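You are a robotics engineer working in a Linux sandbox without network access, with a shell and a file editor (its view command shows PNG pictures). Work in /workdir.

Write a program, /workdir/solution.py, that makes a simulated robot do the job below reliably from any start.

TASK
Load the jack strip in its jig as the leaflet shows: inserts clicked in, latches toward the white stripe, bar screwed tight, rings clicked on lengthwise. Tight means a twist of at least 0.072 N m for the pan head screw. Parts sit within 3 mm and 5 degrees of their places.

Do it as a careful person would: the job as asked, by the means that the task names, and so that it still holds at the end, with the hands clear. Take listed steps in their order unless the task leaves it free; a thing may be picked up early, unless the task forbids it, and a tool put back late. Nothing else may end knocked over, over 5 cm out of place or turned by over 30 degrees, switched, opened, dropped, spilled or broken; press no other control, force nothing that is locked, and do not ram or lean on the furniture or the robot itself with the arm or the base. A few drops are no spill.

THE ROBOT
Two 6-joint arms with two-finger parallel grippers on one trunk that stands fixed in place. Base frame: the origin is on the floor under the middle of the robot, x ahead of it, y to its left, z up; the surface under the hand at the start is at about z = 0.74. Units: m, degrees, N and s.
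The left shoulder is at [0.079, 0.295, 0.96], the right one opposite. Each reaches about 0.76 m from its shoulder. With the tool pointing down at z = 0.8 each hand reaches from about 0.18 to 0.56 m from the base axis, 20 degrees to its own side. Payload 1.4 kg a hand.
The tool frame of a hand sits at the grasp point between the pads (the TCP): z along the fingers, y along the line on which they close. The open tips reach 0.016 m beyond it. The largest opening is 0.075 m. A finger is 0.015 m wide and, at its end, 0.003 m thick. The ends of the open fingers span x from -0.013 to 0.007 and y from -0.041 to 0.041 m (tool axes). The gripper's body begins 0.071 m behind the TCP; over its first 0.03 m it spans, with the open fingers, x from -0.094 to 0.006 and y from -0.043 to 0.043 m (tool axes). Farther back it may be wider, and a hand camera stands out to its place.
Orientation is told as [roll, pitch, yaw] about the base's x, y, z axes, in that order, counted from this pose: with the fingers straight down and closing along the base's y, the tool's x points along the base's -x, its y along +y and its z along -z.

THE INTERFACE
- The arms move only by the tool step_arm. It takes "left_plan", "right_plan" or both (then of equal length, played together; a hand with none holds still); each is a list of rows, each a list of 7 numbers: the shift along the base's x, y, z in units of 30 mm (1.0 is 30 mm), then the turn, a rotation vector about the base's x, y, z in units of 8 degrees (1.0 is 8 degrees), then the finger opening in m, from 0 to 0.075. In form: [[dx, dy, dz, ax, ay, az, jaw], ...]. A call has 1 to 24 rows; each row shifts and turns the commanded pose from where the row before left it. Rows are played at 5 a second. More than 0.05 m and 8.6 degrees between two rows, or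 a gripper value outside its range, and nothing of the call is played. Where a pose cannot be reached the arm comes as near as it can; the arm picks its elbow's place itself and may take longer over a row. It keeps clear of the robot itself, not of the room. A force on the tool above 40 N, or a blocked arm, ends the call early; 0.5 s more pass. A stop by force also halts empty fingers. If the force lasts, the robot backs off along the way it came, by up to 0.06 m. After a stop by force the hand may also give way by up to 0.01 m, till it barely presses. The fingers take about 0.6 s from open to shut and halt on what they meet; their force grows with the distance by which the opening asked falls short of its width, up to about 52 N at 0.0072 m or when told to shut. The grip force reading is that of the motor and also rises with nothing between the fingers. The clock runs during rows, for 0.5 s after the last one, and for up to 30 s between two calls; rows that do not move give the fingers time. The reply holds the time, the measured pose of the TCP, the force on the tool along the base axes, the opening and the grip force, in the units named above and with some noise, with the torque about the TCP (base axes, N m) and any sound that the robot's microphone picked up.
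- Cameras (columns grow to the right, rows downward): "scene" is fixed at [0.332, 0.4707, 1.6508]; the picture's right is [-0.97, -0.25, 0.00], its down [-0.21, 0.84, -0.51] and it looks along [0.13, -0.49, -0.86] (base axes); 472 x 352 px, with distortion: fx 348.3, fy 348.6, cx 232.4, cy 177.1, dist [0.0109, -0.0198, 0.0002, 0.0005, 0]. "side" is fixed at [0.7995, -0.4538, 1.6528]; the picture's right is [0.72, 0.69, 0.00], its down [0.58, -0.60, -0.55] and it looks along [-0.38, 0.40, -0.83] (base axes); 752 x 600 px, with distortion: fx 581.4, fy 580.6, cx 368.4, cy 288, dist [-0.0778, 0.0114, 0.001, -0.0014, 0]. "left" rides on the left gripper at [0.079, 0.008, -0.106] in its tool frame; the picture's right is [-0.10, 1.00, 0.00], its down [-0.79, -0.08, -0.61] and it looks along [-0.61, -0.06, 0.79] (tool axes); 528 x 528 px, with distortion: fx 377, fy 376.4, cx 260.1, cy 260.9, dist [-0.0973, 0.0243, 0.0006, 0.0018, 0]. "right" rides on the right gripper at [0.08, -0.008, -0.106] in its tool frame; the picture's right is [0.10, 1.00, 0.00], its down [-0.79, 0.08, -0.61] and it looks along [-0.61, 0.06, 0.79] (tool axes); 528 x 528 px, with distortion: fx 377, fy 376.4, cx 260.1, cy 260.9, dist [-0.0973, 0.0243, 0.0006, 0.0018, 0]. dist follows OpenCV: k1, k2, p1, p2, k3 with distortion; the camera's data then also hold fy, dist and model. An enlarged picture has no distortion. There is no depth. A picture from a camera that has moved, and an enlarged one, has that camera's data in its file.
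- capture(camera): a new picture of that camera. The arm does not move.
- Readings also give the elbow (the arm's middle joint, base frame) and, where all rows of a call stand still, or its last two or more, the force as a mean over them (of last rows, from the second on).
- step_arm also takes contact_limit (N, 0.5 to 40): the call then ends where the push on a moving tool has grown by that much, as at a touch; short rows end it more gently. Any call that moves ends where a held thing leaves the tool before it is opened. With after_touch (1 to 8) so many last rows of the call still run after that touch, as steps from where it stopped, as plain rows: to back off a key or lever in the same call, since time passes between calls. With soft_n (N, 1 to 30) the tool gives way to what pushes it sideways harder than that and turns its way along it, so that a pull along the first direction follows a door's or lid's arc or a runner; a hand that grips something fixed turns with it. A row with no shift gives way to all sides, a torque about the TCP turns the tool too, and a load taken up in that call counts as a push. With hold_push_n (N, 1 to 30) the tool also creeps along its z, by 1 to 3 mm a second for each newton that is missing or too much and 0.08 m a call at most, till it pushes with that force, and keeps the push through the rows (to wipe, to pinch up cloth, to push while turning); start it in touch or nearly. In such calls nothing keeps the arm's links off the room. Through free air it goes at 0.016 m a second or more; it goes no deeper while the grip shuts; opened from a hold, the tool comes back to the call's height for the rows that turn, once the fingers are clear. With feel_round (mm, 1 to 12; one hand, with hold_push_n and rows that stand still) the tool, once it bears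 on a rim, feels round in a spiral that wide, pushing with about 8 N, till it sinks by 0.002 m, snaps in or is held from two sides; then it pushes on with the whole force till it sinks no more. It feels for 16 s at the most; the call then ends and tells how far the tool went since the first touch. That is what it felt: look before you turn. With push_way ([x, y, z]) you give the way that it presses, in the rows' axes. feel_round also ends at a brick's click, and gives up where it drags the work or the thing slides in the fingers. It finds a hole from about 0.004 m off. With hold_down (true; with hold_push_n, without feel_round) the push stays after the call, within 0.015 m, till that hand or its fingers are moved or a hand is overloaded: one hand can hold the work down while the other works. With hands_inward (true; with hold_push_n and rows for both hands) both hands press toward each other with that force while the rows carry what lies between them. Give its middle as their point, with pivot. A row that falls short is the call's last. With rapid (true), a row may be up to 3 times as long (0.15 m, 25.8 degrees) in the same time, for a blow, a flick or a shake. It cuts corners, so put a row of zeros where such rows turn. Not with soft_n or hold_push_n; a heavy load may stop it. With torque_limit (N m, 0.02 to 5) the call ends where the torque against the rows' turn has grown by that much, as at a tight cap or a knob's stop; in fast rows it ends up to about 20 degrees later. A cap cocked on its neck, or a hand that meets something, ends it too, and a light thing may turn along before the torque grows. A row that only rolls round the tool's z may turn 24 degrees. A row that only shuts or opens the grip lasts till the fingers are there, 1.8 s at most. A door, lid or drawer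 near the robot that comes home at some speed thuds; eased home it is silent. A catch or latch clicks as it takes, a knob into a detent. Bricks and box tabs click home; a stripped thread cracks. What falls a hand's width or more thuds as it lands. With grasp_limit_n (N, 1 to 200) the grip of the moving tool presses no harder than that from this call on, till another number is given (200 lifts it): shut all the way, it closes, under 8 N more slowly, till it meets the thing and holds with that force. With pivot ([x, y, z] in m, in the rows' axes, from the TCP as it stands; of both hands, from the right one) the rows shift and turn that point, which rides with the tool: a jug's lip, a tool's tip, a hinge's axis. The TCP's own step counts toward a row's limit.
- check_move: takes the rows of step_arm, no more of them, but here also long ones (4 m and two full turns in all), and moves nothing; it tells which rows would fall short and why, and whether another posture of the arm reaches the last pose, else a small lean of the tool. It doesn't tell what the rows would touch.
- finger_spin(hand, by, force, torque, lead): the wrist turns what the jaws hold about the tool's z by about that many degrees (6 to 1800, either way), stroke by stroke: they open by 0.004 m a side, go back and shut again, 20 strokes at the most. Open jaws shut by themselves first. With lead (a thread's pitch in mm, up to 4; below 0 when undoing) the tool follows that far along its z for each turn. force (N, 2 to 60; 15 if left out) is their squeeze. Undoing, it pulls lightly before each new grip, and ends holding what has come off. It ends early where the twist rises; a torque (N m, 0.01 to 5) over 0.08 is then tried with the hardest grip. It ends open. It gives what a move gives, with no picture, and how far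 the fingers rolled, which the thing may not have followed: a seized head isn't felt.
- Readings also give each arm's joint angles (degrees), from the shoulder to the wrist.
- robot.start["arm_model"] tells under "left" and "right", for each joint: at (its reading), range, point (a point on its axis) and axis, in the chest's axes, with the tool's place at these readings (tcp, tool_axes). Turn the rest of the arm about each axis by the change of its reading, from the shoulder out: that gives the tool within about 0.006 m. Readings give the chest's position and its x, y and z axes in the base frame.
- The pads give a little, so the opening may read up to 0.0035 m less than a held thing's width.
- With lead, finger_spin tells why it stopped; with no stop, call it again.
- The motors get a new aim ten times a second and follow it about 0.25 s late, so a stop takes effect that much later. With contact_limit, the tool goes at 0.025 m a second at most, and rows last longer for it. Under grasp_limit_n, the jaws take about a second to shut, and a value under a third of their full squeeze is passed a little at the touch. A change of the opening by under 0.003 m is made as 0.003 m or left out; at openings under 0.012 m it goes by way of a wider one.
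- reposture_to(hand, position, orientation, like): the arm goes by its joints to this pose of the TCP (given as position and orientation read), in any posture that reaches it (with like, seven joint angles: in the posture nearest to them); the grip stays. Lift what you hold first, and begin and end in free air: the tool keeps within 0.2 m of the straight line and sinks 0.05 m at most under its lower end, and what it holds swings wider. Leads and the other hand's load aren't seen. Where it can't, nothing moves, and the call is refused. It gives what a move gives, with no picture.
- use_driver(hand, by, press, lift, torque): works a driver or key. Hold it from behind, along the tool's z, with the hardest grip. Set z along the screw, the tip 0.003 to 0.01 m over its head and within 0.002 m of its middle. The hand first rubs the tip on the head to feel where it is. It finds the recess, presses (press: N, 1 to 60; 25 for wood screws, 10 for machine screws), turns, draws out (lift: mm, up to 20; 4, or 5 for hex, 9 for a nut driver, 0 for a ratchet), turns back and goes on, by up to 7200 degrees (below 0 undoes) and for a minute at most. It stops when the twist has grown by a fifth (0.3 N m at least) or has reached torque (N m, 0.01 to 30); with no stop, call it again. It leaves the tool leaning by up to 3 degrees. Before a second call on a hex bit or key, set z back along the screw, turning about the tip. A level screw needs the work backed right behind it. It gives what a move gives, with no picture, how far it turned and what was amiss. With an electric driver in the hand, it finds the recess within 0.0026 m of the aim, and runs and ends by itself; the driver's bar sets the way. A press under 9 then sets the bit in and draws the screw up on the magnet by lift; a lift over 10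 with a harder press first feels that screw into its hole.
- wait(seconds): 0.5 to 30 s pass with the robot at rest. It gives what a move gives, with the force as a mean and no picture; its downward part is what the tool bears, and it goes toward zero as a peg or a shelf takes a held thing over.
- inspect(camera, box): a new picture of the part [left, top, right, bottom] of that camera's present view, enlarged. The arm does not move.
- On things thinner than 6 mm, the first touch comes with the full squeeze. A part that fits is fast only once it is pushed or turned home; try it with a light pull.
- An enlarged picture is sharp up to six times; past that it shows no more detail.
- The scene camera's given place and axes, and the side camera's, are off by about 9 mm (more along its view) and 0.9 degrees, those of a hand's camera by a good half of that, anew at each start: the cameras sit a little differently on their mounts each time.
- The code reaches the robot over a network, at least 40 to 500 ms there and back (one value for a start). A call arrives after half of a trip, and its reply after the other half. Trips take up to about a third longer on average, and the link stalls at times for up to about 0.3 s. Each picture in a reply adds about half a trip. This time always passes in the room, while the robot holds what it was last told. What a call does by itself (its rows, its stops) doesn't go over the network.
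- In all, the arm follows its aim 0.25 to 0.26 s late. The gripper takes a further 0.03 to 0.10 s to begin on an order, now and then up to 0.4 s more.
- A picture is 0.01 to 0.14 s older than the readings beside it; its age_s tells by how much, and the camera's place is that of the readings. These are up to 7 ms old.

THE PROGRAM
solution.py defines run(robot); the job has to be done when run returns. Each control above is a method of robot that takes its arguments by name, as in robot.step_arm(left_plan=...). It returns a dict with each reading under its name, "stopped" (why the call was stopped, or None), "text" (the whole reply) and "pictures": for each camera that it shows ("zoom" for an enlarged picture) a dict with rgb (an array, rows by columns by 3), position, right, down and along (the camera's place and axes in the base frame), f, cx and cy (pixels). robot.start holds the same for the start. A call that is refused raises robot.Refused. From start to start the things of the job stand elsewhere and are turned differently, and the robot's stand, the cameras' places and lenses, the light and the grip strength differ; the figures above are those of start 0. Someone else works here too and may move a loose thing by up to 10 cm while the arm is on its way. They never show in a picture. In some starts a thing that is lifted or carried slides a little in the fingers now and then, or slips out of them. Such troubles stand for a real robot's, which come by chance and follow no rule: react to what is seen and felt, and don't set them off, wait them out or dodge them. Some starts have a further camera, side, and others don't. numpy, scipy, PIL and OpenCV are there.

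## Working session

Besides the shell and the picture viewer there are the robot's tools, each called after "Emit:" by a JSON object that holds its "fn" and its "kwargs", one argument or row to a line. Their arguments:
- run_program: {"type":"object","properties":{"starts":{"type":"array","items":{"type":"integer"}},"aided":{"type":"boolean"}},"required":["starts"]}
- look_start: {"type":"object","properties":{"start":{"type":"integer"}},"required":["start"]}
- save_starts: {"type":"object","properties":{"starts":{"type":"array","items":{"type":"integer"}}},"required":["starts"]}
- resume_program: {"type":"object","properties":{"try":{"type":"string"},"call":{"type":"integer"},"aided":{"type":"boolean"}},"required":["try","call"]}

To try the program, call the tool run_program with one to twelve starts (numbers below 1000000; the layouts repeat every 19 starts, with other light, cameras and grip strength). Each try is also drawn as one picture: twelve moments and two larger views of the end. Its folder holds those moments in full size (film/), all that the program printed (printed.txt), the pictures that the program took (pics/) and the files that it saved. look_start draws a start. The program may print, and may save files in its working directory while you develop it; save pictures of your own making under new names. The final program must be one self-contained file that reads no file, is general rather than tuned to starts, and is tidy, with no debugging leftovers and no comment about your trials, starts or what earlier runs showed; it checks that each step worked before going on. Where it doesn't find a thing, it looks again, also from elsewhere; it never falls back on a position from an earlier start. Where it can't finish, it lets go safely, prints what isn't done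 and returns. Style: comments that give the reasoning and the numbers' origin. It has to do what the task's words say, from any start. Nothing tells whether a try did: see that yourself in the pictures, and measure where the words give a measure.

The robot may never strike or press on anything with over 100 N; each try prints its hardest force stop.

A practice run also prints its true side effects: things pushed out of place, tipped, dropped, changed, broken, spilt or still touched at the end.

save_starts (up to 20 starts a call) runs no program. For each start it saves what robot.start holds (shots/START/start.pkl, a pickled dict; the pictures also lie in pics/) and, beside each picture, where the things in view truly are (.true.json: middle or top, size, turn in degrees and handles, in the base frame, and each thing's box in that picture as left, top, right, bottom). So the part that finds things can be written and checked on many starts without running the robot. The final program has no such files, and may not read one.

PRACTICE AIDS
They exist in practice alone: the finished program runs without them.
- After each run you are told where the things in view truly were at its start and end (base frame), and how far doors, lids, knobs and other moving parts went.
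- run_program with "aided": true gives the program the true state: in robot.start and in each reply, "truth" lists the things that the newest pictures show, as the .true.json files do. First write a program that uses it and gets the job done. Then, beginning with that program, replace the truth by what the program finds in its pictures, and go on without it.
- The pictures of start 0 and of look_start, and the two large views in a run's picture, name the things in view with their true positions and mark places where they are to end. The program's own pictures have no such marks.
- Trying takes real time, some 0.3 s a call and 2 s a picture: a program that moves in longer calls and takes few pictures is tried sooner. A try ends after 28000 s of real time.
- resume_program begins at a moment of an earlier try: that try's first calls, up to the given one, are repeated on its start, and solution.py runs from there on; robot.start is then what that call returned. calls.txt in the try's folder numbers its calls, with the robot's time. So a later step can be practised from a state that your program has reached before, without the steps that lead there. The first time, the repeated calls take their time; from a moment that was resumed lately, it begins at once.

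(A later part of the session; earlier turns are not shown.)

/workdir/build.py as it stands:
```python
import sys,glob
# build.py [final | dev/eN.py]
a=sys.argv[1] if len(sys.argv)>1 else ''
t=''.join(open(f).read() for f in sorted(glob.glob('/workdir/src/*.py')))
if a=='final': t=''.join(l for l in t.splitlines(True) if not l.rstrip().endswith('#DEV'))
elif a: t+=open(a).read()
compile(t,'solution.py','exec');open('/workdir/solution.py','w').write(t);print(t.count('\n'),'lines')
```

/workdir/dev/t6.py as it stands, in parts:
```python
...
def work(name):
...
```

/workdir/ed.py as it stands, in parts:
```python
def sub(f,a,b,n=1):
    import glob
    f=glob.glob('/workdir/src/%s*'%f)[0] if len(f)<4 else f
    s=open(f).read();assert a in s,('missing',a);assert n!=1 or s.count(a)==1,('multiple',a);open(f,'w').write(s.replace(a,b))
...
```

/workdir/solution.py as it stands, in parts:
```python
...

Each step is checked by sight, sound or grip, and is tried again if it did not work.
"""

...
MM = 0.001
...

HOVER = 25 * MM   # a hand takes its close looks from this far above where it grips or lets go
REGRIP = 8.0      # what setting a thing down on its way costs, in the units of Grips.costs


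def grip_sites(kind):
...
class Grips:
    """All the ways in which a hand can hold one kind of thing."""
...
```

```bash
cd /workdir && cat src/70_bench.py src/60_ground.py
```

```text
# ---------------------------------------------------------------------------
# The bench: getting about, calibrating and finding things
# ---------------------------------------------------------------------------

FAINT, GOOD, CLEAR = 0.35, 0.42, 0.55    # right fits score 0.5 to 0.8, wrong ones mostly under 0.35


def convincing(fit, thing):
    """A shiny screw mirrors what is round it, which wipes out part of its outline."""
    return fit.score > (0.33 if thing.kind == "screw" else GOOD)


def at_rest(mm, degrees, askew=False):
    """How loose a thing at rest is: it may be shifted and turned, but lying flat it has a known tilt."""
    return spread(mm, 10) if askew else spread(mm, (0.6, 0.6, degrees))


def grounded(frame, shape):
    """A frame raised or lowered till the shape touches the table."""
    return shift(z=TABLE - carry(frame, shape.points)[:, 2].min()) @ frame


def resting(kind):
    """The frames in which a thing can rest with its middle over the origin, the usual one first."""
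    turns = [np.eye(4), spin(X, 90), spin(X, -90), spin(Y, 90), spin(Y, -90), spin(X, 180)]
    turns = {"bar": [np.eye(4), spin(Y, 90), spin(Y, 180)], "ring": turns[1::2],
             "screw": [spin(X, 79), spin(X, 180)]}.get(kind, turns)   # a screw lies on its head's rim and its tip
    frames = []
    for frame in turns[:1 if kind in HOLDERS else None]:
        corners = carry(frame, SHAPES[kind].points)
        middle = (corners.min(0) + corners.max(0)) / 2
        frames.append(grounded(shift(*-middle) @ frame, SHAPES[kind]))
    return frames


def dropped(ground, shape, turns, eye, point):
    """For each turn, the frame of a shape as low on the line from an eye through a point as the ground allows."""
    line = eye + np.outer((TABLE + np.arange(0, 0.1, MM) - eye[2]) / (point - eye)[2], point - eye)
    moves, cloud, frames = np.array([shift(*place) for place in line]), shape.cloud(4 * MM), []
    for frame in turns:
        along = moves @ pose(frame[:3, :3]) @ shift(*-shape.middle)
        frames.append(along[(ground.room(along, cloud, [0])[0] > -MM / 2).argmax()])
    return frames


def eased(first, second, degrees):
    """Postures from one to another, on average so many degrees apart, that start and end slowly."""
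    count = int(np.degrees(abs(second - first).max()) / degrees) + 2
    return first + np.outer(1 - np.cos(np.linspace(0, np.pi, count + 1)[1:]), second - first) / 2


def side_on(arm, point):
    """The tool's frame in which the camera sees a point from the arm's side, with the fingers 0.25 m from it."""
    sight = carry(arm.mount, 0.4 * unit(np.array([0, -0.12, 1])))
    return shift(*point) @ facing(-50 * arm.outward, -25) @ shift(*-sight)


class Bench:
    def __init__(self, robot):
        self.arms = [Arm(robot, side) for side in ("left", "right")]
        self.mishaps = (Trouble, robot.Refused)
        self.strip = Thing("strip", np.eye(4))
        self.things = [self.strip]
        self.clutter = None       # cells of the ground that hold something unknown, or were never seen
        self.table_colour = {}
        self.swings = itertools.cycle((0, 30, -30))   # each sweep looks from other sides than the last
        self.busy = None          # the arm that is over the bench; the other one waits at its side
        self.watcher = None       # the other arm, while it has come out to look on
        self.held = None          # the thing in the busy hand
        self.lost = None          # a thing that was not where it should be
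        self.hold, self.width = None, None   # its frame in the tool's, and its width between the pads

    def others(self, *things):
        return [thing for thing in self.things if thing not in things]

    def ground(self, *without):
        return Ground(self.others(self.held, *without), self.clutter)

    # --- getting about

    def go(self, arm, goal=None, jaw=None):
        """Up, across by the joints (a straight line could leave the arm's reach), and down to a frame.
        With no frame, to the arm's waiting place at its side."""
        arm.anchor()
        if goal is None:
            goal = arm.stand @ shift(0.22, 0.45 * arm.outward, 0.95) @ facing(30 * arm.outward, 0)
        points, ground = hand_cloud(arm, arm.opening, arm.opening if jaw is None else jaw), self.ground()
        laden = self.held and arm is self.busy
        if laden:
            points = np.vstack([points, carry(self.hold, self.held.shape.cloud(5 * MM))])
        corners = np.array([arm.aim, arm.aim, goal, goal])
        for height in corners[:, 2, 3].min() + np.arange(0, 0.2, 0.01):
            corners[1:3, 2, 3] = np.maximum(corners[1:3, 2, 3], height)
            postures = arm.postures(corners)[0]
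            if ground.room(arm.placed(eased(*postures[1:3], 1)), points, [10]).min() > 20 * MM:
                break
        log('travel', arm.side, 'height', height * 1e3)  #DEV
        # The soft arm swings a centimetre off its way when it is fast, so it pauses at corners and comes down slowly.
        way = np.vstack([[*eased(first, second, degrees), second]
                         for first, second, degrees in zip(postures, postures[1:], (2.5, 5, 1))])
        if not arm.play(way, jaw=jaw, pace=30 if laden else 40):
            raise Trouble(f"the {arm.side} arm was stopped on its way")

    def travel(self, arm, goal=None, jaw=None):
        """Makes an arm the busy one, with the other out of its way, and takes it to a frame."""
        if self.watcher:
            self.go(self.watcher)
            self.watcher = None
        if self.busy not in (None, arm):
            self.go(self.busy)
        self.busy = arm
        self.go(arm, goal, jaw)

    def park(self, arm):
        self.travel(arm)
        self.busy = None

    def watch(self, point):
        """Brings the idle hand's camera to bear on a point. Returns that arm."""
        if not self.watcher:
            self.watcher = self.arms[self.busy is self.arms[0]]
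            self.go(self.watcher, side_on(self.watcher, point), WIDE_OPEN)
        return self.watcher

    def vantage(self, arm, point, distance, yaw=None, tilt=0):
        """Goes where the camera sees a point from above, in the half of its view that the fingers leave free."""
        choices = list(itertools.product(range(-120, 121, 15), range(-40, 11, 10)))
        sight = carry(arm.mount, distance * unit(np.array([0, -0.33, 1])))
        frames = [shift(*point) @ pose(arm.stand[:3, :3]) @ facing(*choice) @ shift(*-sight) for choice in choices]
        slack = arm.postures(frames)[1]
        yaws, tilts = np.transpose(choices)
        costs = abs(tilts - tilt) + (0.1 * abs(yaws) if yaw is None else abs(yaws - yaw)) + 1000 * (slack < 6)
        if costs.min() > 1000:
            return False
        self.travel(arm, frames[costs.argmin()])
        return True

    # --- calibrating

    def calibrate(self):
        for arm in self.arms:
            self.park(arm)
        for arm in self.arms:
            self.find_fingers(arm)
            self.find_strip(arm)
            # Turning the hand far both ways tells the wrist's errors from the camera's.
            for yaw, along, distance in ((-90, 0.02, 0.22), (-40, 0.0, 0.3), (30, 0.09, 0.22), (100, 0.06, 0.24)):
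                point = along * arm.outward * Y
                if self.vantage(arm, point, distance, yaw * arm.outward):
                    self.sight_strip(arm, arm.look(point, 0.24), [np.eye(4)])
            if len(arm.sightings) < 3:
                raise Trouble(f"the {arm.side} camera can't make out the strip")

    def find_fingers(self, arm):
        """The fingers show how the camera sits on the hand. They stand out best against bare table."""
        for x, y in ((0.3, 0.5), (0.3, 0.1), (0.45, 0.55)):
            self.travel(arm, arm.stand @ shift(x, y * arm.outward, 0.88) @ facing(0, 10), jaw=WIDE_OPEN)
            picture, tool = arm.look(arm.tool[:3, 3], 0.16, past_fingers=False), arm.tool
            guesses = [shift(*depth * MM * unit(tool[:3, 3] - picture.eye)) @ tool for depth in (-12, -6, 0, 6, 12)]
            fit = best_fit(picture, SHAPES["fingers"], guesses, 60, spread(6, 0.4))
            noted('fingers', picture, 'fingers', fit.frame, fit.score)  #DEV
            if fit.score > GOOD:
                return arm.learn_fingers(picture, fit)
        raise Trouble(f"the {arm.side} camera can't make out its fingers")

    def find_strip(self, arm):
        """The jig is the one big wooden thing on the bench."""
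        for x, y in ((0.5, 0.0), (0.38, 0.0), (0.6, 0.0), (0.5, 0.2), (0.5, -0.1)):
            if not self.vantage(arm, carry(arm.stand, (x, y * arm.outward, TABLE_IN_BASE)), 0.38, 0):
                continue
            picture = arm.look()
            self.table_colour[arm] = np.median(picture.rgb[~silhouette(picture, picture.blinds, 10)], axis=0)
            wood = paint_masks(picture, self.table_colour[arm])["wood"]
            for middle, length, _, bearing in blobs(picture, wood, -15 * MM):
                guesses = [shift(*middle[:2]) @ spin(Z, bearing + side) for side in (90, -90)]
                if length > 200 and self.sight_strip(arm, arm.look(middle, 0.32), guesses):
                    return
        raise Trouble("the strip is nowhere to be seen")

    def sight_strip(self, arm, picture, guesses):
        shape, loose = self.strip.shape, spread(20, 5)
        fit = best_fit(picture, shape, guesses, 40, loose)
        # A fit that is off by one port or by half a turn still looks fair, so those rivals get their chance.
        rivals = [fit.frame @ spin(Z, yaw) @ shift(y=ports * PITCH * MM)
                  for yaw in ((0,) if arm.sightings else (0, 180)) for ports in (-1, 0, 1)]
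        fit = max((Fit(picture, shape, rival, loose, reaches=(12, 6, 3)) for rival in rivals),
                  key=lambda fit: fit.score)
        noted('sight', picture, 'strip', fit.frame, fit.score)  #DEV
        if fit.score > 0.5:
            arm.learn_strip(picture, fit)
        return fit.score > 0.5

    # --- finding things

    def missing(self, kind):
        if kind in HOLDERS:
            return self.missing(HOLDERS[kind][0]) and all(thing.kind != kind for thing in self.things)
        return sum(thing.kind == kind for thing in self.things) < COUNTS[kind]

    def sweep(self):
        """Takes each camera over its half of the bench, from the front and from the sides. Yields the arm."""
        stations = [(x, 0.24, 0) for x in (0.32, 0.47, 0.62)] + [(0.47, 0.06, 90), (0.5, 0.4, 90), (0.5, 0.24, -90)]
        swing = next(self.swings)
        for arm in sorted(self.arms, key=lambda arm: arm is not self.busy):
            for x, y, yaw in stations:
                point = carry(arm.stand, (x, y * arm.outward, TABLE_IN_BASE))
                if self.vantage(arm, point, 0.36, (yaw + swing) * arm.outward):
                    yield arm

    def circle(self, point):
        """Takes the nearer camera round a point. Yields the arm."""
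        arm = self.arms[int(point[1] < 0)]
        for yaw in (0, 105, -75):
            if self.vantage(arm, point * (1, 1, 0), 0.28, yaw * arm.outward):
                yield arm

    def survey(self):
        """Finds anew all that is not on the strip, and maps what else stands about."""
        self.things = [thing for thing in self.things if self.strip in (thing, thing.base)]
        views = []
        for arm in self.sweep():
            picture = arm.look()
            log('scan p%d' % picture.number)  #DEV
            for kind in ("blue", "red", "green", "yellow", *HOLDERS, "bar", "white"):   # the plainest colours first
                for patch in self.patches(arm, picture, kind, PAINTS):
                    if self.missing(kind):
                        self.identify(arm, arm.look(patch[0], SHAPES[kind].size + 0.07), kind, patch, False)
            views.append((picture, paint_masks(picture, self.table_colour[arm])["table"]))
        self.map_clutter(views)

    def search(self, kind, stations):
        """Yields what looks like a thing that has strayed. It may lie any way round, and on top of other things."""
        shape = SHAPES[kind]
        alike = (shape.paint, "unknown", *ALIKE.get(shape.paint, ()))
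        for arm in stations:
            for middle, _, _ in self.patches(arm, arm.look(), kind, alike)[:4]:
                self.vantage(arm, middle, 0.18 + shape.size / 2, yaw_of(arm.tool))
                picture = arm.look(middle, shape.size + 0.09)
                for patch in self.patches(arm, picture, kind, alike)[:2]:
                    thing = self.identify(arm, picture, kind, patch, True)
                    if thing:
                        yield thing

    def patches(self, arm, picture, kind, paints):
        """The blobs of a kind's colour that these paints on known things don't account for, the likeliest first."""
        shape, found = SHAPES[kind], []
        margin = int(picture.span(picture.places(picture.size / 2, TABLE), 2 * MM)) + 2
        known = silhouette(picture, self.things + picture.blinds, margin, paints)
        fresh = paint_masks(picture, self.table_colour[arm])[shape.paint] & ~known
        # A small thing may be seen end-on or across its diagonal; of a long one, an end may be hidden.
        shortest, longest = np.multiply((0.4, 1.9) if shape.size < 0.05 else (0.5, 1.2), shape.size / MM)
        for middle, length, width, bearing in blobs(picture, fresh, TABLE + 10 * MM):
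            ahead = carry(inverse(arm.stand), middle)[0]
            if shortest < length < longest and np.linalg.norm(middle - picture.eye) < 0.47 and 0.2 < ahead < 0.76:
                found.append((-width, (middle, length, bearing)))
        return [patch for _, patch in sorted(found, key=lambda pair: pair[0])]

    def identify(self, arm, picture, kind, patch, fallen):
        """Tries a kind's shape on a patch: in its usual pose, then in the others, and if fallen, in any at all."""
        (middle, length, bearing), shape = patch, SHAPES[kind]
        rests, ground = resting(kind), Ground(self.things if fallen else [])
        yaws, middles = range(0, 360, 15), [middle]
        if shape.size > 0.05:   # a long patch tells the bearing, but may be cut short at either end
            spare = (shape.pieces[0].radius if kind in HOLDERS else shape.size / 2) - length / 2 * MM
            yaws, middles = [bearing + 90], [middle + carry(spin(Z, bearing), side * spare * X) for side in (-1, 0, 1)]
        families = [[spin(Z, yaw) @ rest for rest in some for yaw in yaws] for some in (rests[:1], rests[1:]) if some]
        if fallen and shape.size < 0.05:
            families.append([pose(matrix) for matrix in Rotation.random(900, random_state=0).as_matrix()])
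        choices = []
        for rank, turns in enumerate(families):
            guesses = [guess for point in middles for guess in dropped(ground, shape, turns, picture.eye, point)]
            loose = at_rest(5, 15, rank == 2)
            fit = best_fit(picture, shape, guesses, picture.span(middle, 12 * MM), loose, self.things, 3 + 3 * rank)
            choices.append((fit.score - 0.05 * rank, rank, fit))   # the more poses are tried, the luckier the best
            # Steel stands out so little that the bar never fits clearly.
            if fit.score > (GOOD if kind == "bar" else CLEAR) or (fit.score < GOOD and not fallen):
                break
        _, rank, fit = max(choices, key=lambda choice: choice[0])
        thing = self.adopt(arm, picture, kind, fit, GOOD + 0.03 * rank)
        if thing:
            thing.askew = rank == 2
        if thing and kind in HOLDERS:
            self.read_holder(arm, picture, thing)
        return thing

    def read_holder(self, arm, picture, holder):
        """A holder has two holes, 50 mm apart. The two kinds look alike but for what stands in them."""
        kind, depth = HOLDERS[holder.kind]
        for guess in (holder.frame @ shift(0, y * MM, -depth * MM) for y in (-25, 25)):
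            fit = best_fit(picture, SHAPES[kind], [guess, guess @ spin(Z, 90)], picture.span(guess[:3, 3], 4 * MM),
                           at_rest(1, 10), self.things)
            thing = self.missing(kind) and self.adopt(arm, picture, kind, fit, GOOD)
            if thing:
                thing.base = holder
        if self.things[-1] is holder:
            self.things.pop()

    def adopt(self, arm, picture, kind, fit, least):
        """Adds a thing to those known if it fits the picture well enough in shape and in colour."""
        thing = Thing(kind, fit.frame)
        pixels = np.argwhere(silhouette(picture, [thing], 0))[::7]
        rays = picture.rays(pixels[:, ::-1])
        own, rest = (cast_all(things, picture.eye, rays)[0] for things in ([thing], self.things + picture.blinds))
        painted = paint_masks(picture, self.table_colour[arm])[thing.shape.paint][tuple(pixels[own < rest].T)].sum()
        noted('adopt', picture, kind, fit.frame, fit.score, self.things, share=painted / (len(pixels) + 1))  #DEV
        twice = any(np.linalg.norm(other.middle - thing.middle) < 0.45 * thing.shape.size
                    for other in self.things if other.kind == kind)
        # Any corner at a picture's edge would match the little that shows of a shape there.
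        shown = picture.holds(picture.pixels(carry(fit.frame, thing.shape.points))).mean()
        if fit.score > least and painted > 0.3 * len(pixels) and shown > 0.4 and not twice:
            self.things.append(thing)
            self.check_latch(picture, thing)
            return thing

    def check_latch(self, picture, thing):
        """An insert's two ends differ only by the latch and two cut corners: weigh those edges."""
        if thing.kind not in INSERT_TOPS:
            return
        totals = []
        for frame in (thing.frame, thing.frame @ spin(Z, 180)):
            outline = Outline(picture, thing.shape, frame, self.others(thing), spacing=3)
            offsets, evidence = outline.profiles(picture, 4)
            support = (evidence * np.exp(-0.5 * (offsets / 1.5) ** 2)).max(1)
            totals.append((support - np.where(outline.border, 0.25, 0.08)).sum() / len(support) * 100)
        thing.sure += totals[0] - totals[1]
        noted('latch', picture, thing.kind, thing.frame, totals[0] - totals[1], self.others(thing))  #DEV
        if thing.sure < 0:
            thing.frame, thing.sure = thing.frame @ spin(Z, 180), -thing.sure

    def map_clutter(self, views):
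        """A spot is free if, from anywhere, the table or a known thing shows behind a point 12 mm above it."""
        cells = np.moveaxis(np.indices(Ground.CELLS), 0, -1)[::2, ::2] * MM + Ground.CORNER
        points = np.dstack([cells, np.full(cells.shape[:2], TABLE + 12 * MM)])
        free = np.zeros(cells.shape[:2], bool)
        for picture, table in views:
            clear = (table | silhouette(picture, self.things, 5)) & ~silhouette(picture, picture.blinds, 5)
            pixels = picture.pixels(points)
            inside = picture.holds(pixels)
            free[inside] |= clear[tuple(pixels[inside].round().astype(int).T[::-1])]
        clutter = cv2.morphologyEx((~free).astype(np.uint8), cv2.MORPH_OPEN, np.ones((3, 3)))
        self.clutter = np.kron(clutter, np.ones((2, 2))) > 0
        cv2.imwrite('ground.png', ((self.ground().heights[::-1, ::-1] - TABLE) * 4000 + 30).clip(0, 255).astype(np.uint8))  #DEV


# ---------------------------------------------------------------------------
# Room to move: a map of how high things stand
# ---------------------------------------------------------------------------

class Thing:
    def __init__(self, kind, frame):
        self.kind, self.shape, self.frame = kind, SHAPES[kind], frame
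        self.base = None      # the strip or holder that it sits in
        self.sure = 0.0       # evidence that an insert's latch is on the side that its frame says
        self.askew = False    # it leans on something
        self.done = False

    def __iter__(self):
        return iter((self.shape, self.frame))

    @property
    def middle(self):
        return carry(self.frame, self.shape.middle)


class Ground:
    """The height of what stands on the bench, in cells of a millimetre."""

    CORNER, CELLS = np.array([-0.35, -0.6]), (650, 1200)

    def __init__(self, things, clutter=None):
        self.heights = np.full(self.CELLS, TABLE, np.float32)
        if clutter is not None:
            self.heights[clutter] += 32 * MM   # as thick as a screwdriver's handle
        pieces = [carry(frame, piece.points) for shape, frame in things for piece in shape.pieces]
        known = np.full(self.CELLS, TABLE, np.float32)
        for corners in sorted(pieces, key=lambda corners: corners[:, 2].max()):
            cv2.fillConvexPoly(known, cv2.convexHull(np.stack(self.cells(corners)[::-1], -1)), corners[:, 2].max())
        self.heights = np.maximum(self.heights, known)
        self.widened = {}

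    @classmethod
    def cells(cls, points):
        cells = np.clip(((points[..., :2] - cls.CORNER) / MM).round(), 0, np.array(cls.CELLS) - 1).astype(np.int32)
        return cells[..., 0], cells[..., 1]

    def within(self, margin):
        """The greatest height within margin millimetres of each cell."""
        if margin not in self.widened:
            disc = cv2.getStructuringElement(cv2.MORPH_ELLIPSE, (2 * margin + 1,) * 2)
            self.widened[margin] = cv2.dilate(self.heights, disc)
        return self.widened[margin]

    def room(self, frames, points, margins):
        """For each margin (mm) and frame: how far the points, carried by it, stay above what is near."""
        rooms = []
        for batch in np.array_split(np.asarray(frames, np.float32), len(frames) // 200 + 1):
            carried = points.astype(np.float32) @ np.swapaxes(batch[:, :3, :3], 1, 2) + batch[:, None, :3, 3]
            cells = self.cells(carried)
            rooms.append([(carried[..., 2] - self.within(margin)[cells]).min(1) for margin in margins])
        return np.hstack(rooms)

    def roomiest(self, spots):
        """Of some spots, those farthest from anything first."""
        free = cv2.distanceTransform((self.heights < TABLE + MM).astype(np.uint8), cv2.DIST_L2, 3)
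        return spots[np.argsort(-np.minimum(free[self.cells(spots)], 80), kind="stable")]


def hand_cloud(arm, *openings):
    """Points on the fingers at these openings, on the gripper's body and on the camera."""
    points = [Shape([Piece(block((-94, 6), (-45, 45), (-101, -50)), "black")]).cloud(12 * MM),
              carry(arm.mount, block((-15, 15), (-15, 15), (-25, 5)) * MM)]
    for opening in openings:
        pieces, half = finger_pieces(opening + 1.5 * MM, "black"), opening / MM / 2
        # Behind its pad a finger has a heel that touches things sooner than its looks suggest.
        pads = [Piece(block(xs, (s * half, s * (half + 3.5)), zs), "black")
                for xs, zs in (((-8, 7), (10.5, PAD)), ((-16, 7), (2, 10.5))) for s in (-1, 1)]
        points += [Shape(pads + pieces[:2]).cloud(2.5 * MM), Shape(pieces[2:]).cloud(7 * MM)]
    points = np.vstack(points)
    return points[np.unique((points / MM).round(), axis=0, return_index=True)[1]]


def yaw_of(tool):
    return heading(tool @ pose(FINGERS_DOWN))


def facing(yaw, tilt):
    """The tool's frame at orientation [0, tilt, yaw]. A tilt below 0 lowers the camera."""
    return spin(Z, yaw) @ spin(Y, tilt) @ pose(FINGERS_DOWN)
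```

```bash
cd /workdir && cat src/50_arm.py src/45_colours.py && cat ed.py
```

```text
# ---------------------------------------------------------------------------
# The arms. The world's frame is the strip's: each arm learns from pictures of
# the strip where it stands and how far its readings are off.
# ---------------------------------------------------------------------------

TABLE = -28 * MM                # the jig holds the plate this far above the table
TABLE_IN_BASE = 0.74            # from the robot's description
JOINTS = [0, 1, 3, 4, 5, 6]     # the third of the seven angles belongs to no joint
ROW_UNITS = spread(30, 8)
LAG = spread((9, 9, 13), 2)     # a tool that trails its aim by more is held up by something


class Trouble(Exception):
    """A step did not work."""


def squared(frame):
    """A frame whose axes were given with few digits, made square again."""
    return pose(turn(turn_vector(frame[:3, :3])), frame[:3, 3])


def camera_frame(data):
    return squared(pose(np.array([data["right"], data["down"], data["along"]]).T, data["position"]))


def damped(step):
    """Joints that stick and slip make small steps twice as long, so the first 2 mm and 0.6 degrees count half."""
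    return step - np.clip(step, -spread(2, 0.6), spread(2, 0.6)) / 2


class Chain:
    """An arm's joints as the robot describes them. Works on stacks of postures and frames."""

    def __init__(self, start, side):
        model = start["arm_model"][side]
        chest = pose(np.array(start["chest axes"]).T, start["chest position"])
        self.zero = np.radians(model["at"])[JOINTS]
        self.limits = np.radians(model["range"])[JOINTS].T
        self.limits[0, 2] = np.radians(29)   # with a straighter elbow the arm shakes by a centimetre
        self.tool = squared(chest @ pose(np.array(model["tool_axes"]).T, model["tcp"]))
        self.points = carry(chest, model["point"])[JOINTS]
        self.axes = unit(np.array(model["axis"])[JOINTS] @ chest[:3, :3].T)
        self.twists = np.zeros((6, 4, 4))
        self.twists[:, :3, :3] = np.cross(np.eye(3), self.axes[:, None])
        self.twists[:, :3, 3] = np.cross(self.points, self.axes)

    def forward(self, angles):
        """The tool's frames and their Jacobians."""
        frames, axes, points = np.tile(np.eye(4), (len(angles), 1, 1)), [], []
        for twist, axis, point, angle in zip(self.twists, self.axes, self.points, (angles - self.zero).T):
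            axes.append(frames[:, :3, :3] @ axis)
            points.append(frames[:, :3, :3] @ point + frames[:, :3, 3])
            angle = angle[:, None, None]
            frames = frames @ (np.eye(4) + np.sin(angle) * twist + (1 - np.cos(angle)) * (twist @ twist))
        frames = frames @ self.tool
        columns = np.concatenate([np.cross(axes, frames[:, :3, 3] - np.array(points)), axes], -1)
        return frames, np.moveaxis(columns, 0, -1)

    def solve(self, goals, limits):
        """The postures within limits that come nearest to the goals, and whether they reach them."""
        angles = np.tile(np.radians([0.0, 30, 80, 60, 90, 0]), (len(goals), 1))   # hand down, elbow up
        scale = np.array([1, 1, 1, 0.2, 0.2, 0.2])   # a radian counts as the hand's length
        open_ = np.arange(len(goals))
        for _ in range(24):
            if not len(open_):
                break
            now = angles[open_]
            frames, jacobians = self.forward(now)
            misses = (gap(goals[open_], frames) * scale)[..., None]
            slopes = np.swapaxes(jacobians, 1, 2) * scale
            # Damping that grows with the miss keeps the search calm where a goal is out of reach.
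            damping = (1e-5 + 0.05 * (misses ** 2).sum(1, keepdims=True)) * np.eye(6)
            for _ in range(2):   # the second time without the joints that would pass their limits
                steps = np.linalg.solve(slopes @ np.swapaxes(slopes, 1, 2) + damping, slopes @ misses)[..., 0]
                slopes *= np.where(steps > 0, now < limits[1], now > limits[0])[..., None]
            steps *= np.minimum(1, 0.5 / (np.abs(steps).max(1, keepdims=True) + 1e-12))
            angles[open_] = np.clip(now + steps, *limits)
            open_ = open_[np.linalg.norm(misses, axis=(1, 2)) > 0.03 * MM]
        return angles, ~np.isin(np.arange(len(goals)), open_)


class Arm:
    # What is unknown about an arm, with spreads that add up to the errors in the robot's description:
    # the strip's pose in the base frame, the zeros of the joints, and the camera's seat on the hand.
    DOUBTS = np.r_[spread((1000, 1000, 10), (0.4, 0.4, 1000)),
                   np.radians([0.5, 0.5, 0.5, 4, 2, 3]), spread(5, 0.4)]

    def __init__(self, robot, side):
        self.robot, self.side = robot, side
        self.outward = 1 if side == "left" else -1
        self.chain = Chain(robot.start, side)
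        self._note(robot.start)
        self.command, self.jaw = self.reading, WIDE_OPEN
        self.clicked = False
        self.lens = robot.start["pictures"][side]
        self.given_mount = inverse(self.reading) @ camera_frame(self.lens)
        self.sightings, self.finger_sighting = [], None
        self.expected = np.r_[0, 0, TABLE_IN_BASE - TABLE, np.zeros(15)]
        self._assume(self.expected)

    # --- where the hand truly is

    def _assume(self, errors):
        self.errors = errors
        self.stand = inverse(stepped(pose(turn(errors[5] * Z)), np.r_[errors[:5], 0]))
        self.offsets = errors[6:12]
        self.mount = stepped(self.given_mount, errors[12:])

    def _angles(self, read_frame):
        return self.chain.solve(read_frame[None], self.chain.limits + [[-0.3], [0.3]])[0][0]   # soft joints overshoot

    def placed(self, angles):
        """The true tool frames for postures as the motors read them."""
        return self.stand @ self.chain.forward(angles + self.offsets)[0]

    def postures(self, frames):
        """Motor angles for true tool frames, and the degrees left to the nearest limit (below 0: no way)."""
        angles, reached = self.chain.solve(inverse(self.stand) @ np.array(frames), self.chain.limits + self.offsets)
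        angles = angles - self.offsets
        slack = np.minimum(angles - self.chain.limits[0], self.chain.limits[1] - angles).min(1)
        return angles, np.where(reached, np.degrees(slack), -90)

    def reaches(self, frames, slack):
        return (self.postures(frames)[1] > slack).all()

    @property
    def tool(self):
        return self.placed(self._angles(self.reading)[None])[0]

    @property
    def aim(self):
        """Where the tool would be if the soft joints followed their command exactly."""
        return self.placed(self._angles(self.command)[None])[0]

    def anchor(self, error=None):
        """Takes out an error that a picture has shown at this posture; with none, goes back to the calibration."""
        if error is None:
            self._assume(self.errors)
        else:
            self.stand = inverse(error) @ self.stand

    def learn_fingers(self, picture, fit):
        self.finger_sighting = inverse(picture.camera) @ fit.frame
        self._calibrate()

    def learn_strip(self, picture, fit):
        # Play in the joints leaves about 0.7 mm and 0.13 degrees that no calibration explains.
        covariance = np.linalg.inv(fit.weight + np.eye(6)) + np.diag(spread(0.7, 0.13) ** 2)
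        self.sightings.append((self._angles(self.reading), inverse(picture.camera) @ fit.frame,
                               np.linalg.inv(np.linalg.cholesky(covariance))))
        if len(self.sightings) == 1:
            strip = inverse(self.stand) @ fit.frame
            self.errors = np.r_[strip[:3, 3], 0, 0, np.arctan2(strip[1, 0], strip[0, 0]), self.errors[6:]]
        self._calibrate()

    def _calibrate(self):
        def misses(errors):
            self._assume(errors)
            parts = [(errors - self.expected) / self.DOUBTS]
            if self.finger_sighting is not None:   # the fingers are fitted to about 0.3 mm
                parts.append((self.mount @ self.finger_sighting)[:3, 3] / (0.3 * MM))
            if self.sightings:
                angles, strips, scales = map(np.array, zip(*self.sightings))
                parts.append(scales @ gap(self.placed(angles) @ self.mount @ strips, np.eye(4))[..., None])
            return np.concatenate([part.ravel() for part in parts])

        self._assume(least_squares(misses, self.errors, loss="soft_l1", f_scale=2, max_nfev=40).x)
        log('calib', self.side, len(self.sightings), self.errors[:6] * U, np.degrees(self.offsets), self.errors[12:] * U, 'worst', np.abs(misses(self.errors)).max().round(1))  #DEV

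    # --- moving

    def _note(self, reply):
        rotation = Rotation.from_euler("xyz", reply[f"{self.side}_orientation"], degrees=True).as_matrix()
        self.reading = pose(rotation @ FINGERS_DOWN, reply[f"{self.side}_position"])
        self.opening = reply[f"{self.side}_opening"]
        self.force = np.array(reply[f"{self.side}_contact_force"])
        self.reply = reply

    def play(self, angles, jaw=None, pace=40, rest=0, **options):
        """Moves through postures, at most pace mm a row. Tells whether it got to the end."""
        self.jaw = self.jaw if jaw is None else float(np.clip(jaw, 0, WIDE_OPEN))
        rows, angles = [], np.clip(angles, *self.chain.limits)
        # A stretched arm swings its elbow far for a short step, and then shakes: a degree counts as 5 mm.
        swings = np.degrees(abs(np.diff(angles, axis=0, prepend=[self._angles(self.command)]))[:, :3].max(1))
        for frame, swing in zip(self.chain.forward(angles)[0], swings):
            step = gap(frame, self.command)
            length = max(np.linalg.norm(step[:3]) / MM, 5 * swing)
            count = int(max(length / pace, np.linalg.norm(step[3:] / ROW_UNITS[3:]))) + 1
            rows += [[*(step / count / ROW_UNITS).tolist(), self.jaw]] * count
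            self.command = frame
        rows += [[0.0] * 6 + [self.jaw]] * rest
        for first in range(0, len(rows), 24):
            self._note(self.robot.step_arm(**{f"{self.side}_plan": rows[first:first + 24]}, **options))
            self.clicked |= "snap" in self.reply["text"]
            trace(self, len(rows), options)  #DEV
            if self.reply["stopped"] or "out of reach" in self.reply["text"]:
                self.command = self.reading   # a call that ends early leaves the command where the tool is
                return False
        return True

    def move(self, frame, **options):
        """Aims the tool at a true frame, along a straight line."""
        return self.play(self.postures([frame])[0], **options)

    def correct(self, frame, **options):
        """Changes the aim by what the tool lacks to a frame."""
        aim = stepped(self.aim, damped(gap(frame, self.tool)))
        return self.move(stepped(frame, np.clip(gap(aim, frame), -LAG, LAG)), **options)

    def settle(self, frame, within, tries=6):
        """Corrects till the tool is within so many millimetres of a frame, along its own axes."""
        for _ in range(tries):
            if (abs(carry(inverse(frame), self.tool[:3, 3])) < np.multiply(within, MM)).all():
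                break
            self.correct(frame, pace=5)

    def rise(self, height, **options):
        return self.move(shift(z=height) @ self.aim, **options)

    def feel_in(self, force):
        """Feels round for a hole below and pushes home. The robot then leaves its command where the
        tool has got to, or, if it found nothing, 5 mm lower."""
        unfinished = self.move(self.aim, rest=10, hold_push_n=force, push_way=[0, 0, -1], feel_round=3)
        self.command = shift(z=-5 * MM * unfinished) @ self.reading

    def reset_aim(self):
        """Rows only add to the robot's command; this sets it. For use in free air."""
        position, orientation, like = (self.reply[f"{self.side}_{name}"]
                                       for name in ("position", "orientation", "joint angles"))
        self._note(self.reply)
        with contextlib.suppress(self.robot.Refused):   # at the very end of its reach the old command has to do
            reply = self.robot.reposture_to(hand=self.side, position=position, orientation=orientation, like=like)
            self.command = self.reading
            self._note(reply)
            trace(self, 0, 'reset')  #DEV

    def grip(self, jaw, **options):
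        return self.move(self.aim, jaw=jaw, **options)

    # --- looking

    def look(self, point=None, width=None, past_fingers=True):
        """A picture about width metres wide at a point, or of the whole view."""
        box = [0, 0, *(np.array(self.lens["rgb"].shape[1::-1]) - 1)]
        if point is not None:
            seen = carry(inverse(self.tool @ self.mount), point)
            flat = seen[:2] / seen[2]
            flat *= 1 + self.lens["dist"][0] * min(flat @ flat, 1)
            half = np.clip(width / seen[2] * self.lens["f"], box[2] / 6, box[2]) / 2   # sharp up to six times
            middle = np.clip(flat * self.lens["f"] + (self.lens["cx"], self.lens["cy"]), half, np.array(box[2:]) - half)
            box = [*(middle - half), *(middle + half)]
        data = self.robot.inspect(camera=self.side, box=[int(round(edge)) for edge in box])["pictures"]["zoom"]
        self.reading = camera_frame(data) @ inverse(self.given_mount)   # the arm may have crept since
        tool = self.tool
        blinds = [(make_hand(self.opening), tool)] if past_fingers else []
        return numbered(self, data, Picture(data, tool @ self.mount, blinds))  #DEV
        return Picture(data, tool @ self.mount, blinds)


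# ---------------------------------------------------------------------------
# Finding things by their colours
# ---------------------------------------------------------------------------

# Range of hue in degrees and least saturation of each paint once the light is evened out.
HUES = {"red": (-15, 14, 0.45), "orange": (17, 29, 0.55), "wood": (30, 41, 0.35), "yellow": (43, 66, 0.55),
        "green": (122, 150, 0.4), "blue": (200, 240, 0.4)}
# What else can pass for a paint.
GREYS = ("white", "steel", "shiny", "brass")
ALIKE = {"yellow": ("brass", "wood"), "white": GREYS, "steel": GREYS, "shiny": GREYS}


def paint_masks(picture, table_colour):
    """Which pixels show which paint. The table serves as the reference for brightness and colour cast."""
    even = cv2.GaussianBlur(picture.rgb.astype(np.float32), (0, 0), 1) * COLOURS["table"] / table_colour
    hue, saturation, value = np.moveaxis(cv2.cvtColor(even.astype(np.float32), cv2.COLOR_RGB2HSV), -1, 0)
    lit = value > 35
    masks = {paint: ((hue - low) % 360 < high - low) & (saturation > least) & lit
             for paint, (low, high, least) in HUES.items()}
    masks["table"] = (abs(hue - 110) < 30) & (saturation > 0.09) & (saturation < 0.32) & lit
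    masks["white"] = masks["steel"] = masks["shiny"] = (saturation < 0.22) & ~masks["table"] & (value > 75)
    return masks


def blobs(picture, mask, height):
    """Middle, length, width (mm) and bearing (degrees) of each patch of a mask, taken to lie at a height."""
    mask = cv2.morphologyEx(mask.astype(np.uint8), cv2.MORPH_OPEN, np.ones((3, 3)))
    mask = cv2.morphologyEx(mask, cv2.MORPH_CLOSE, np.ones((7, 7)))
    for contour in cv2.findContours(mask, cv2.RETR_EXTERNAL, cv2.CHAIN_APPROX_SIMPLE)[0]:
        rim = picture.places(contour[:, 0], height)[:, :2] / MM
        middle, sides, angle = cv2.minAreaRect(rim.astype(np.float32))
        yield np.r_[np.array(middle) * MM, height], max(sides), min(sides), angle + 90 * (sides[0] < sides[1])


def silhouette(picture, things, margin, paints=PAINTS):
    """The pixels that (shape, frame) things cover with some paints, widened by margin pixels."""
    mask = np.zeros(picture.rgb.shape[:2], np.uint8)
    for shape, frame in things:
        for piece in (piece for piece in shape.pieces if PAINTS[piece.paint] in paints):
            corners = np.clip(picture.pixels(carry(frame, piece.points)), -9999, 9999)
            cv2.fillConvexPoly(mask, cv2.convexHull(corners.round().astype(np.int32)), 1)
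    return cv2.dilate(mask, np.ones((2 * margin + 1,) * 2)) > 0


def sub(f,a,b,n=1):
    import glob
    f=glob.glob('/workdir/src/%s*'%f)[0] if len(f)<4 else f
    s=open(f).read();assert a in s,('missing',a);assert n!=1 or s.count(a)==1,('multiple',a);open(f,'w').write(s.replace(a,b))
def between(f,a,b,new):
    import glob
    f=glob.glob('/workdir/src/%s*'%f)[0]
    s=open(f).read();i=s.index(a);j=s.index(b,i+1) if b else len(s);open(f,'w').write(s[:i]+new+s[j:])
```

```bash
cd /workdir && cat > p_.py <<'EOF'
from ed import *
sub('00','''Each step is checked by sight, sound or grip, and is tried again if it did not work.
''','''Each step is checked by sight, sound or grip, and is tried again if it did not work. A part that has
strayed is searched for; a bar that fell on its side or back is turned over between the two hands.
''')
sub('80','''HOVER = 25 * MM   # a hand takes its close looks from this far above where it grips or lets go
ABREAST = 44 * MM   # between two hands on the bar: their fingers' sloping backs take up 25 mm
REGRIP = 8.0      # what setting a thing down on its way costs, in the units of Grips.costs
''','''HOVER = 25 * MM     # a hand takes its close looks from this far above where it grips or lets go
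ABREAST = 44 * MM   # between two hands on the bar: their fingers' sloping backs take up 25 mm
REGRIP = 8.0        # what setting a thing down on its way costs, in the units of Grips.costs
''')
EOF
python3 p_.py && rm p_.py && python3 build.py final && awk 'length>120 {print FNR": "length}' solution.py; grep -n "DEV\|log(\|noted(\|trace(\|numbered(\|Recorder\|open(" solution.py; python3 -m pyflakes solution.py 2>/dev/null; python3 - <<'EOF'
import ast,re,builtins
src=open('/workdir/solution.py').read()
t=ast.parse(src)
# unused functions / names
names=set(re.findall(r'[A-Za-z_][A-Za-z_0-9]*',src))
for n in ast.walk(t):
    if isinstance(n,(ast.FunctionDef,ast.ClassDef)):
        if len(re.findall(r'\b'+n.name+r'\b',src))<2: print('unused',n.name)
for n in t.body:
    if isinstance(n,ast.Assign):
        for x in ast.walk(n.targets[0]):
            if isinstance(x,ast.Name) and len(re.findall(r'\b'+x.id+r'\b',src))<2: print('unused const',x.id)
# undefined globals
import symtable
st=symtable.symtable(src,'s','exec')
top={s.get_name() for s in st.get_symbols() if s.is_assigned() or s.is_imported() or s.is_namespace()}
def walk(tb):
    for s in tb.get_symbols():
        if s.is_global() and s.get_name() not in top and not hasattr(builtins,s.get_name()): print('undefined',s.get_name(),tb.get_name())
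    for c in tb.get_children(): walk(c)
walk(st)
EOF
python3 -c "import solution; print('imports')"; diff old/final_035.py solution.py
```

```text
2348 lines
418:    r, g, b = np.moveaxis(np.log(np.asarray(rgb, np.float32) + 20), -1, 0)   # 20 tames dark grain
unused __iter__
imports
12c12,13
< Each step is checked by sight, sound or grip, and is tried again if it did not work.
---
> Each step is checked by sight, sound or grip, and is tried again if it did not work. A part that has
> strayed is searched for; a bar that fell on its side or back is turned over between the two hands.
1024a1026,1030
> def grounded(frame, shape):
>     """A frame raised or lowered till the shape touches the table."""
>     return shift(z=TABLE - carry(frame, shape.points)[:, 2].min()) @ frame
> 
> 
1034c1040
<         frames.append(shift(-middle[0], -middle[1], TABLE - corners[:, 2].min()) @ frame)
---
>         frames.append(grounded(shift(*-middle) @ frame, SHAPES[kind]))
1126c1132
<     def vantage(self, arm, point, distance, yaw=None):
---
>     def vantage(self, arm, point, distance, yaw=None, tilt=0):
1133c1139
<         costs = abs(tilts) + (0.1 * abs(yaws) if yaw is None else abs(yaws - yaw)) + 1000 * (slack < 6)
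---
>         costs = abs(tilts - tilt) + (0.1 * abs(yaws) if yaw is None else abs(yaws - yaw)) + 1000 * (slack < 6)
1344,1345c1350,1352
< HOVER = 25 * MM   # a hand takes its close looks from this far above where it grips or lets go
< REGRIP = 8.0      # what setting a thing down on its way costs, in the units of Grips.costs
---
> HOVER = 25 * MM     # a hand takes its close looks from this far above where it grips or lets go
> ABREAST = 44 * MM   # between two hands on the bar: their fingers' sloping backs take up 25 mm
> REGRIP = 8.0        # what setting a thing down on its way costs, in the units of Grips.costs
1371a1379,1383
>         if kind == "bar":   # on its side or its back it is taken off its middle, to leave room for the other hand
>             ways += [(inverse(rest) @ shift(0, along, TABLE + 4 * MM) @ facing(yaw, tilt) @ shift(z=-PAD * MM),
>                       width * MM, -2)
>                      for rest, width in zip(resting(kind)[1:], (BAR_HEIGHT, 16))
>                      for along in (-ABREAST / 2, ABREAST / 2) for yaw in (90, -90) for tilt in range(-25, -4, 5)]
1499a1512,1516
> def athwart(bar):
>     """The yaw at which a hand's camera looks across the bar."""
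>     return heading(bar.frame @ spin(Z, 90)) % 180 - 90
> 
> 
1570c1587
<         self.vantage(arm, bar.middle, 0.26, (heading(bar.frame) + 90) % 180 - 90)
---
>         self.vantage(arm, bar.middle, 0.26, athwart(bar))
1572c1589
<         guesses = [bar.frame @ shift(y=along * MM) for along in (-20, -10, 0, 10, 20)]
---
>         guesses = [bar.frame @ shift(y=along * MM) for along in range(-100, 101, 10)]
1576a1594,1624
>     def slid(self, arm, bar):
>         """A bar that was moved lengthwise still matches along its edges. Tells whether it fits better further on."""
>         picture, others = self.close_up(arm, bar, 0.06), self.others(bar)
>         scores = {along: Fit(picture, bar.shape, bar.frame @ shift(y=along * MM), at_rest(3, 1), others,
>                              (12, 6, 3)).score for along in range(-100, 101, 10)}
>         return abs(max(scores, key=scores.get)) > 10
> 
>     def see_roll(self, bar):
>         """Finds which face of the bar is up, and whether an end lies on something. Its stepped ends tell that,
>         in one view from above and a slanting one from the side."""
>         arm, others, yaw = self.arms[int(bar.middle[1] < 0)], self.others(bar), athwart(bar)
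>         rolls = [[spin(Z, yaw) @ spin(X, pitch) @ spin(Y, roll) for pitch in range(-9, 10, 3)]
>                  for roll in range(0, 360, 90)]
>         ground, scores = Ground(others), []
>         for tilt in (0, -20):
>             self.vantage(arm, bar.middle, 0.26, yaw, tilt)
>             picture = self.close_up(arm, bar, 0.06)
>             fits = [best_fit(picture, bar.shape, dropped(ground, bar.shape, turns, picture.eye, bar.middle), 60,
>                              at_rest(4, 3), others) for turns in rolls]
>             scores.append([fit.score for fit in fits])
>             bar.frame = fits[np.argmax(scores[-1])].frame
>             for side in (-1, 1):
>                 end = arm.look(carry(bar.frame, (0, side * 0.105, 0.005)), 0.07)
>                 scores.append([Fit(end, bar.shape, fit.frame, at_rest(1.5, 0.3), others, (16, 8, 4)).score
>                                for fit in fits])
>         scores = np.mean(scores, 0)
>         if scores.max() < 0.3:
>             self.lose(bar, "it is no longer where it was seen")
>         # A side's plain outline fits any bar fairly well; it gains 0.15 or so where it is the right one.
>         bar.frame = fits[(scores - (0, 0.07, 0, 0.07)).argmax()].frame
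> 
1633a1682,1683
>             if thing.kind == "bar" and not attempt and self.slid(arm, thing):
>                 continue
1847a1898,1899
>                 if attempt and step.kind == "bar" and not self.held:
>                     self.right_bar(thing)
1889c1941
<             if np.isfinite(self.route(thing, step.seat).taking(thing.frame)[0]):
---
>             if thing.kind == "bar" or np.isfinite(self.route(thing, step.seat).taking(thing.frame)[0]):
1913a1966,1973
>     def laid_flat(self):
>         """The frame in which the held thing can rest, with the tool at the origin and at yaw 0."""
>         rests = [rest @ alike for rest in resting(self.held.kind) for alike in GRIPS[self.held.kind].alike]
>         tool = min((rest @ inverse(self.hold) for rest in rests), key=lambda tool: tool[2, 2])
>         if lean(tool) < 135:   # the hand can't lay it flat, so it is stood on its end
>             tool = facing(0, 0)
>         return spin(Z, -yaw_of(tool)) @ pose(tool[:3, :3]) @ self.hold
> 
1917,1923c1977,1979
<             rests = [rest @ alike for rest in resting(self.held.kind) for alike in GRIPS[self.held.kind].alike]
<             tools = [rest @ inverse(self.hold) for rest in rests]
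<             tool = min(tools, key=lambda tool: tool[2, 2])
<             if lean(tool) < 135:   # the hand can't lay it flat, so it is stood on its end
<                 tool = facing(0, 0)
<             frame = self.free_spot(self.ground()) @ spin(Z, -yaw_of(tool)) @ pose(tool[:3, :3]) @ self.hold
<             self.set_down(self.busy, shift(z=TABLE - carry(frame, self.held.shape.points)[:, 2].min()) @ frame)
---
>             yaw = -90 * self.busy.outward if self.held.kind == "bar" else 0   # it has more room alongside the jig
>             frame = self.free_spot(self.ground()) @ spin(Z, yaw) @ self.laid_flat()
>             self.set_down(self.busy, grounded(frame, self.held.shape))
2007a2064,2105
> 
>     def right_bar(self, bar):
>         """A bar that fell may lie on its side or its back. Passing it from hand to hand turns it over."""
>         for _ in range(5):
>             self.see_roll(bar)
>             if lean(bar.frame) < 45:
>                 return
>             for arm in self.arms:
>                 arm.anchor()
>             self.pick(bar, Route(self.arms, self.ground(bar), "bar", grounded(bar.frame, bar.shape), []))
>             self.pass_bar(self.busy, self.arms[self.busy is self.arms[0]], bar)
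>             self.put_aside()
>         raise Trouble("it will not lie the right way up")
> 
>     def pass_bar(self, giver, taker, bar):
>         """Each hand leans out to its own side by half the turn, with the bar pointing ahead between them.
>         The wrists bend that far only at about the shoulders' height."""
>         degrees, width = 45 if lean(bar.frame) < 135 else 90, 16 * MM
>         frame = shift(-0.12, 0, 0.25) @ spin(X, -degrees * giver.outward) @ self.laid_flat()
>         give, middle = frame @ inverse(self.hold), carry(frame, bar.shape.middle)
>         place = shift(give[0, 3] + ABREAST * np.sign(middle[0] - give[0, 3]), *middle[1:])
>         # The fingers aim 13 mm deep, since each hand may be 4 mm short in a posture so far from its calibration.
>         take = place @ spin(X, -degrees * taker.outward) @ facing(0, -10) @ shift(z=-8 * MM)
>         back = shift(z=-2 * HOVER)
>         if not (giver.reaches([give, give @ back], 2) and taker.reaches([take, take @ back], 2)):
>             return   # once it is laid down in front of the jig, it can be taken in a better grip
>         self.travel(giver, give)
>         giver.settle(give, 1.5)
>         self.check_grip(giver)
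>         self.watcher = taker
>         self.go(taker, take @ back, width + 2 * ROOMY)
>         try:
>             taker.settle(take @ back, 2)
>             taker.correct(take, pace=8)
>             taker.settle(take, 1.5)
>             self.pinch(taker, take, width)
>             self.hold, self.width = inverse(taker.tool) @ giver.tool @ self.hold, width
>             self.busy, self.watcher = taker, giver
>         finally:   # whichever hand does not keep the bar
>             self.watcher.grip(width + 2 * ROOMY, rest=3)
>             self.watcher.move(self.watcher.aim @ back, pace=8)
>         self.check_grip(taker)
```

```bash
cd /workdir && cp -r src old/src13 && cp solution.py old/final_042.py && md5sum solution.py old/final_042.py
```

```text
f6752f89715b1ec17456044aa6047578  solution.py
f6752f89715b1ec17456044aa6047578  old/final_042.py
```

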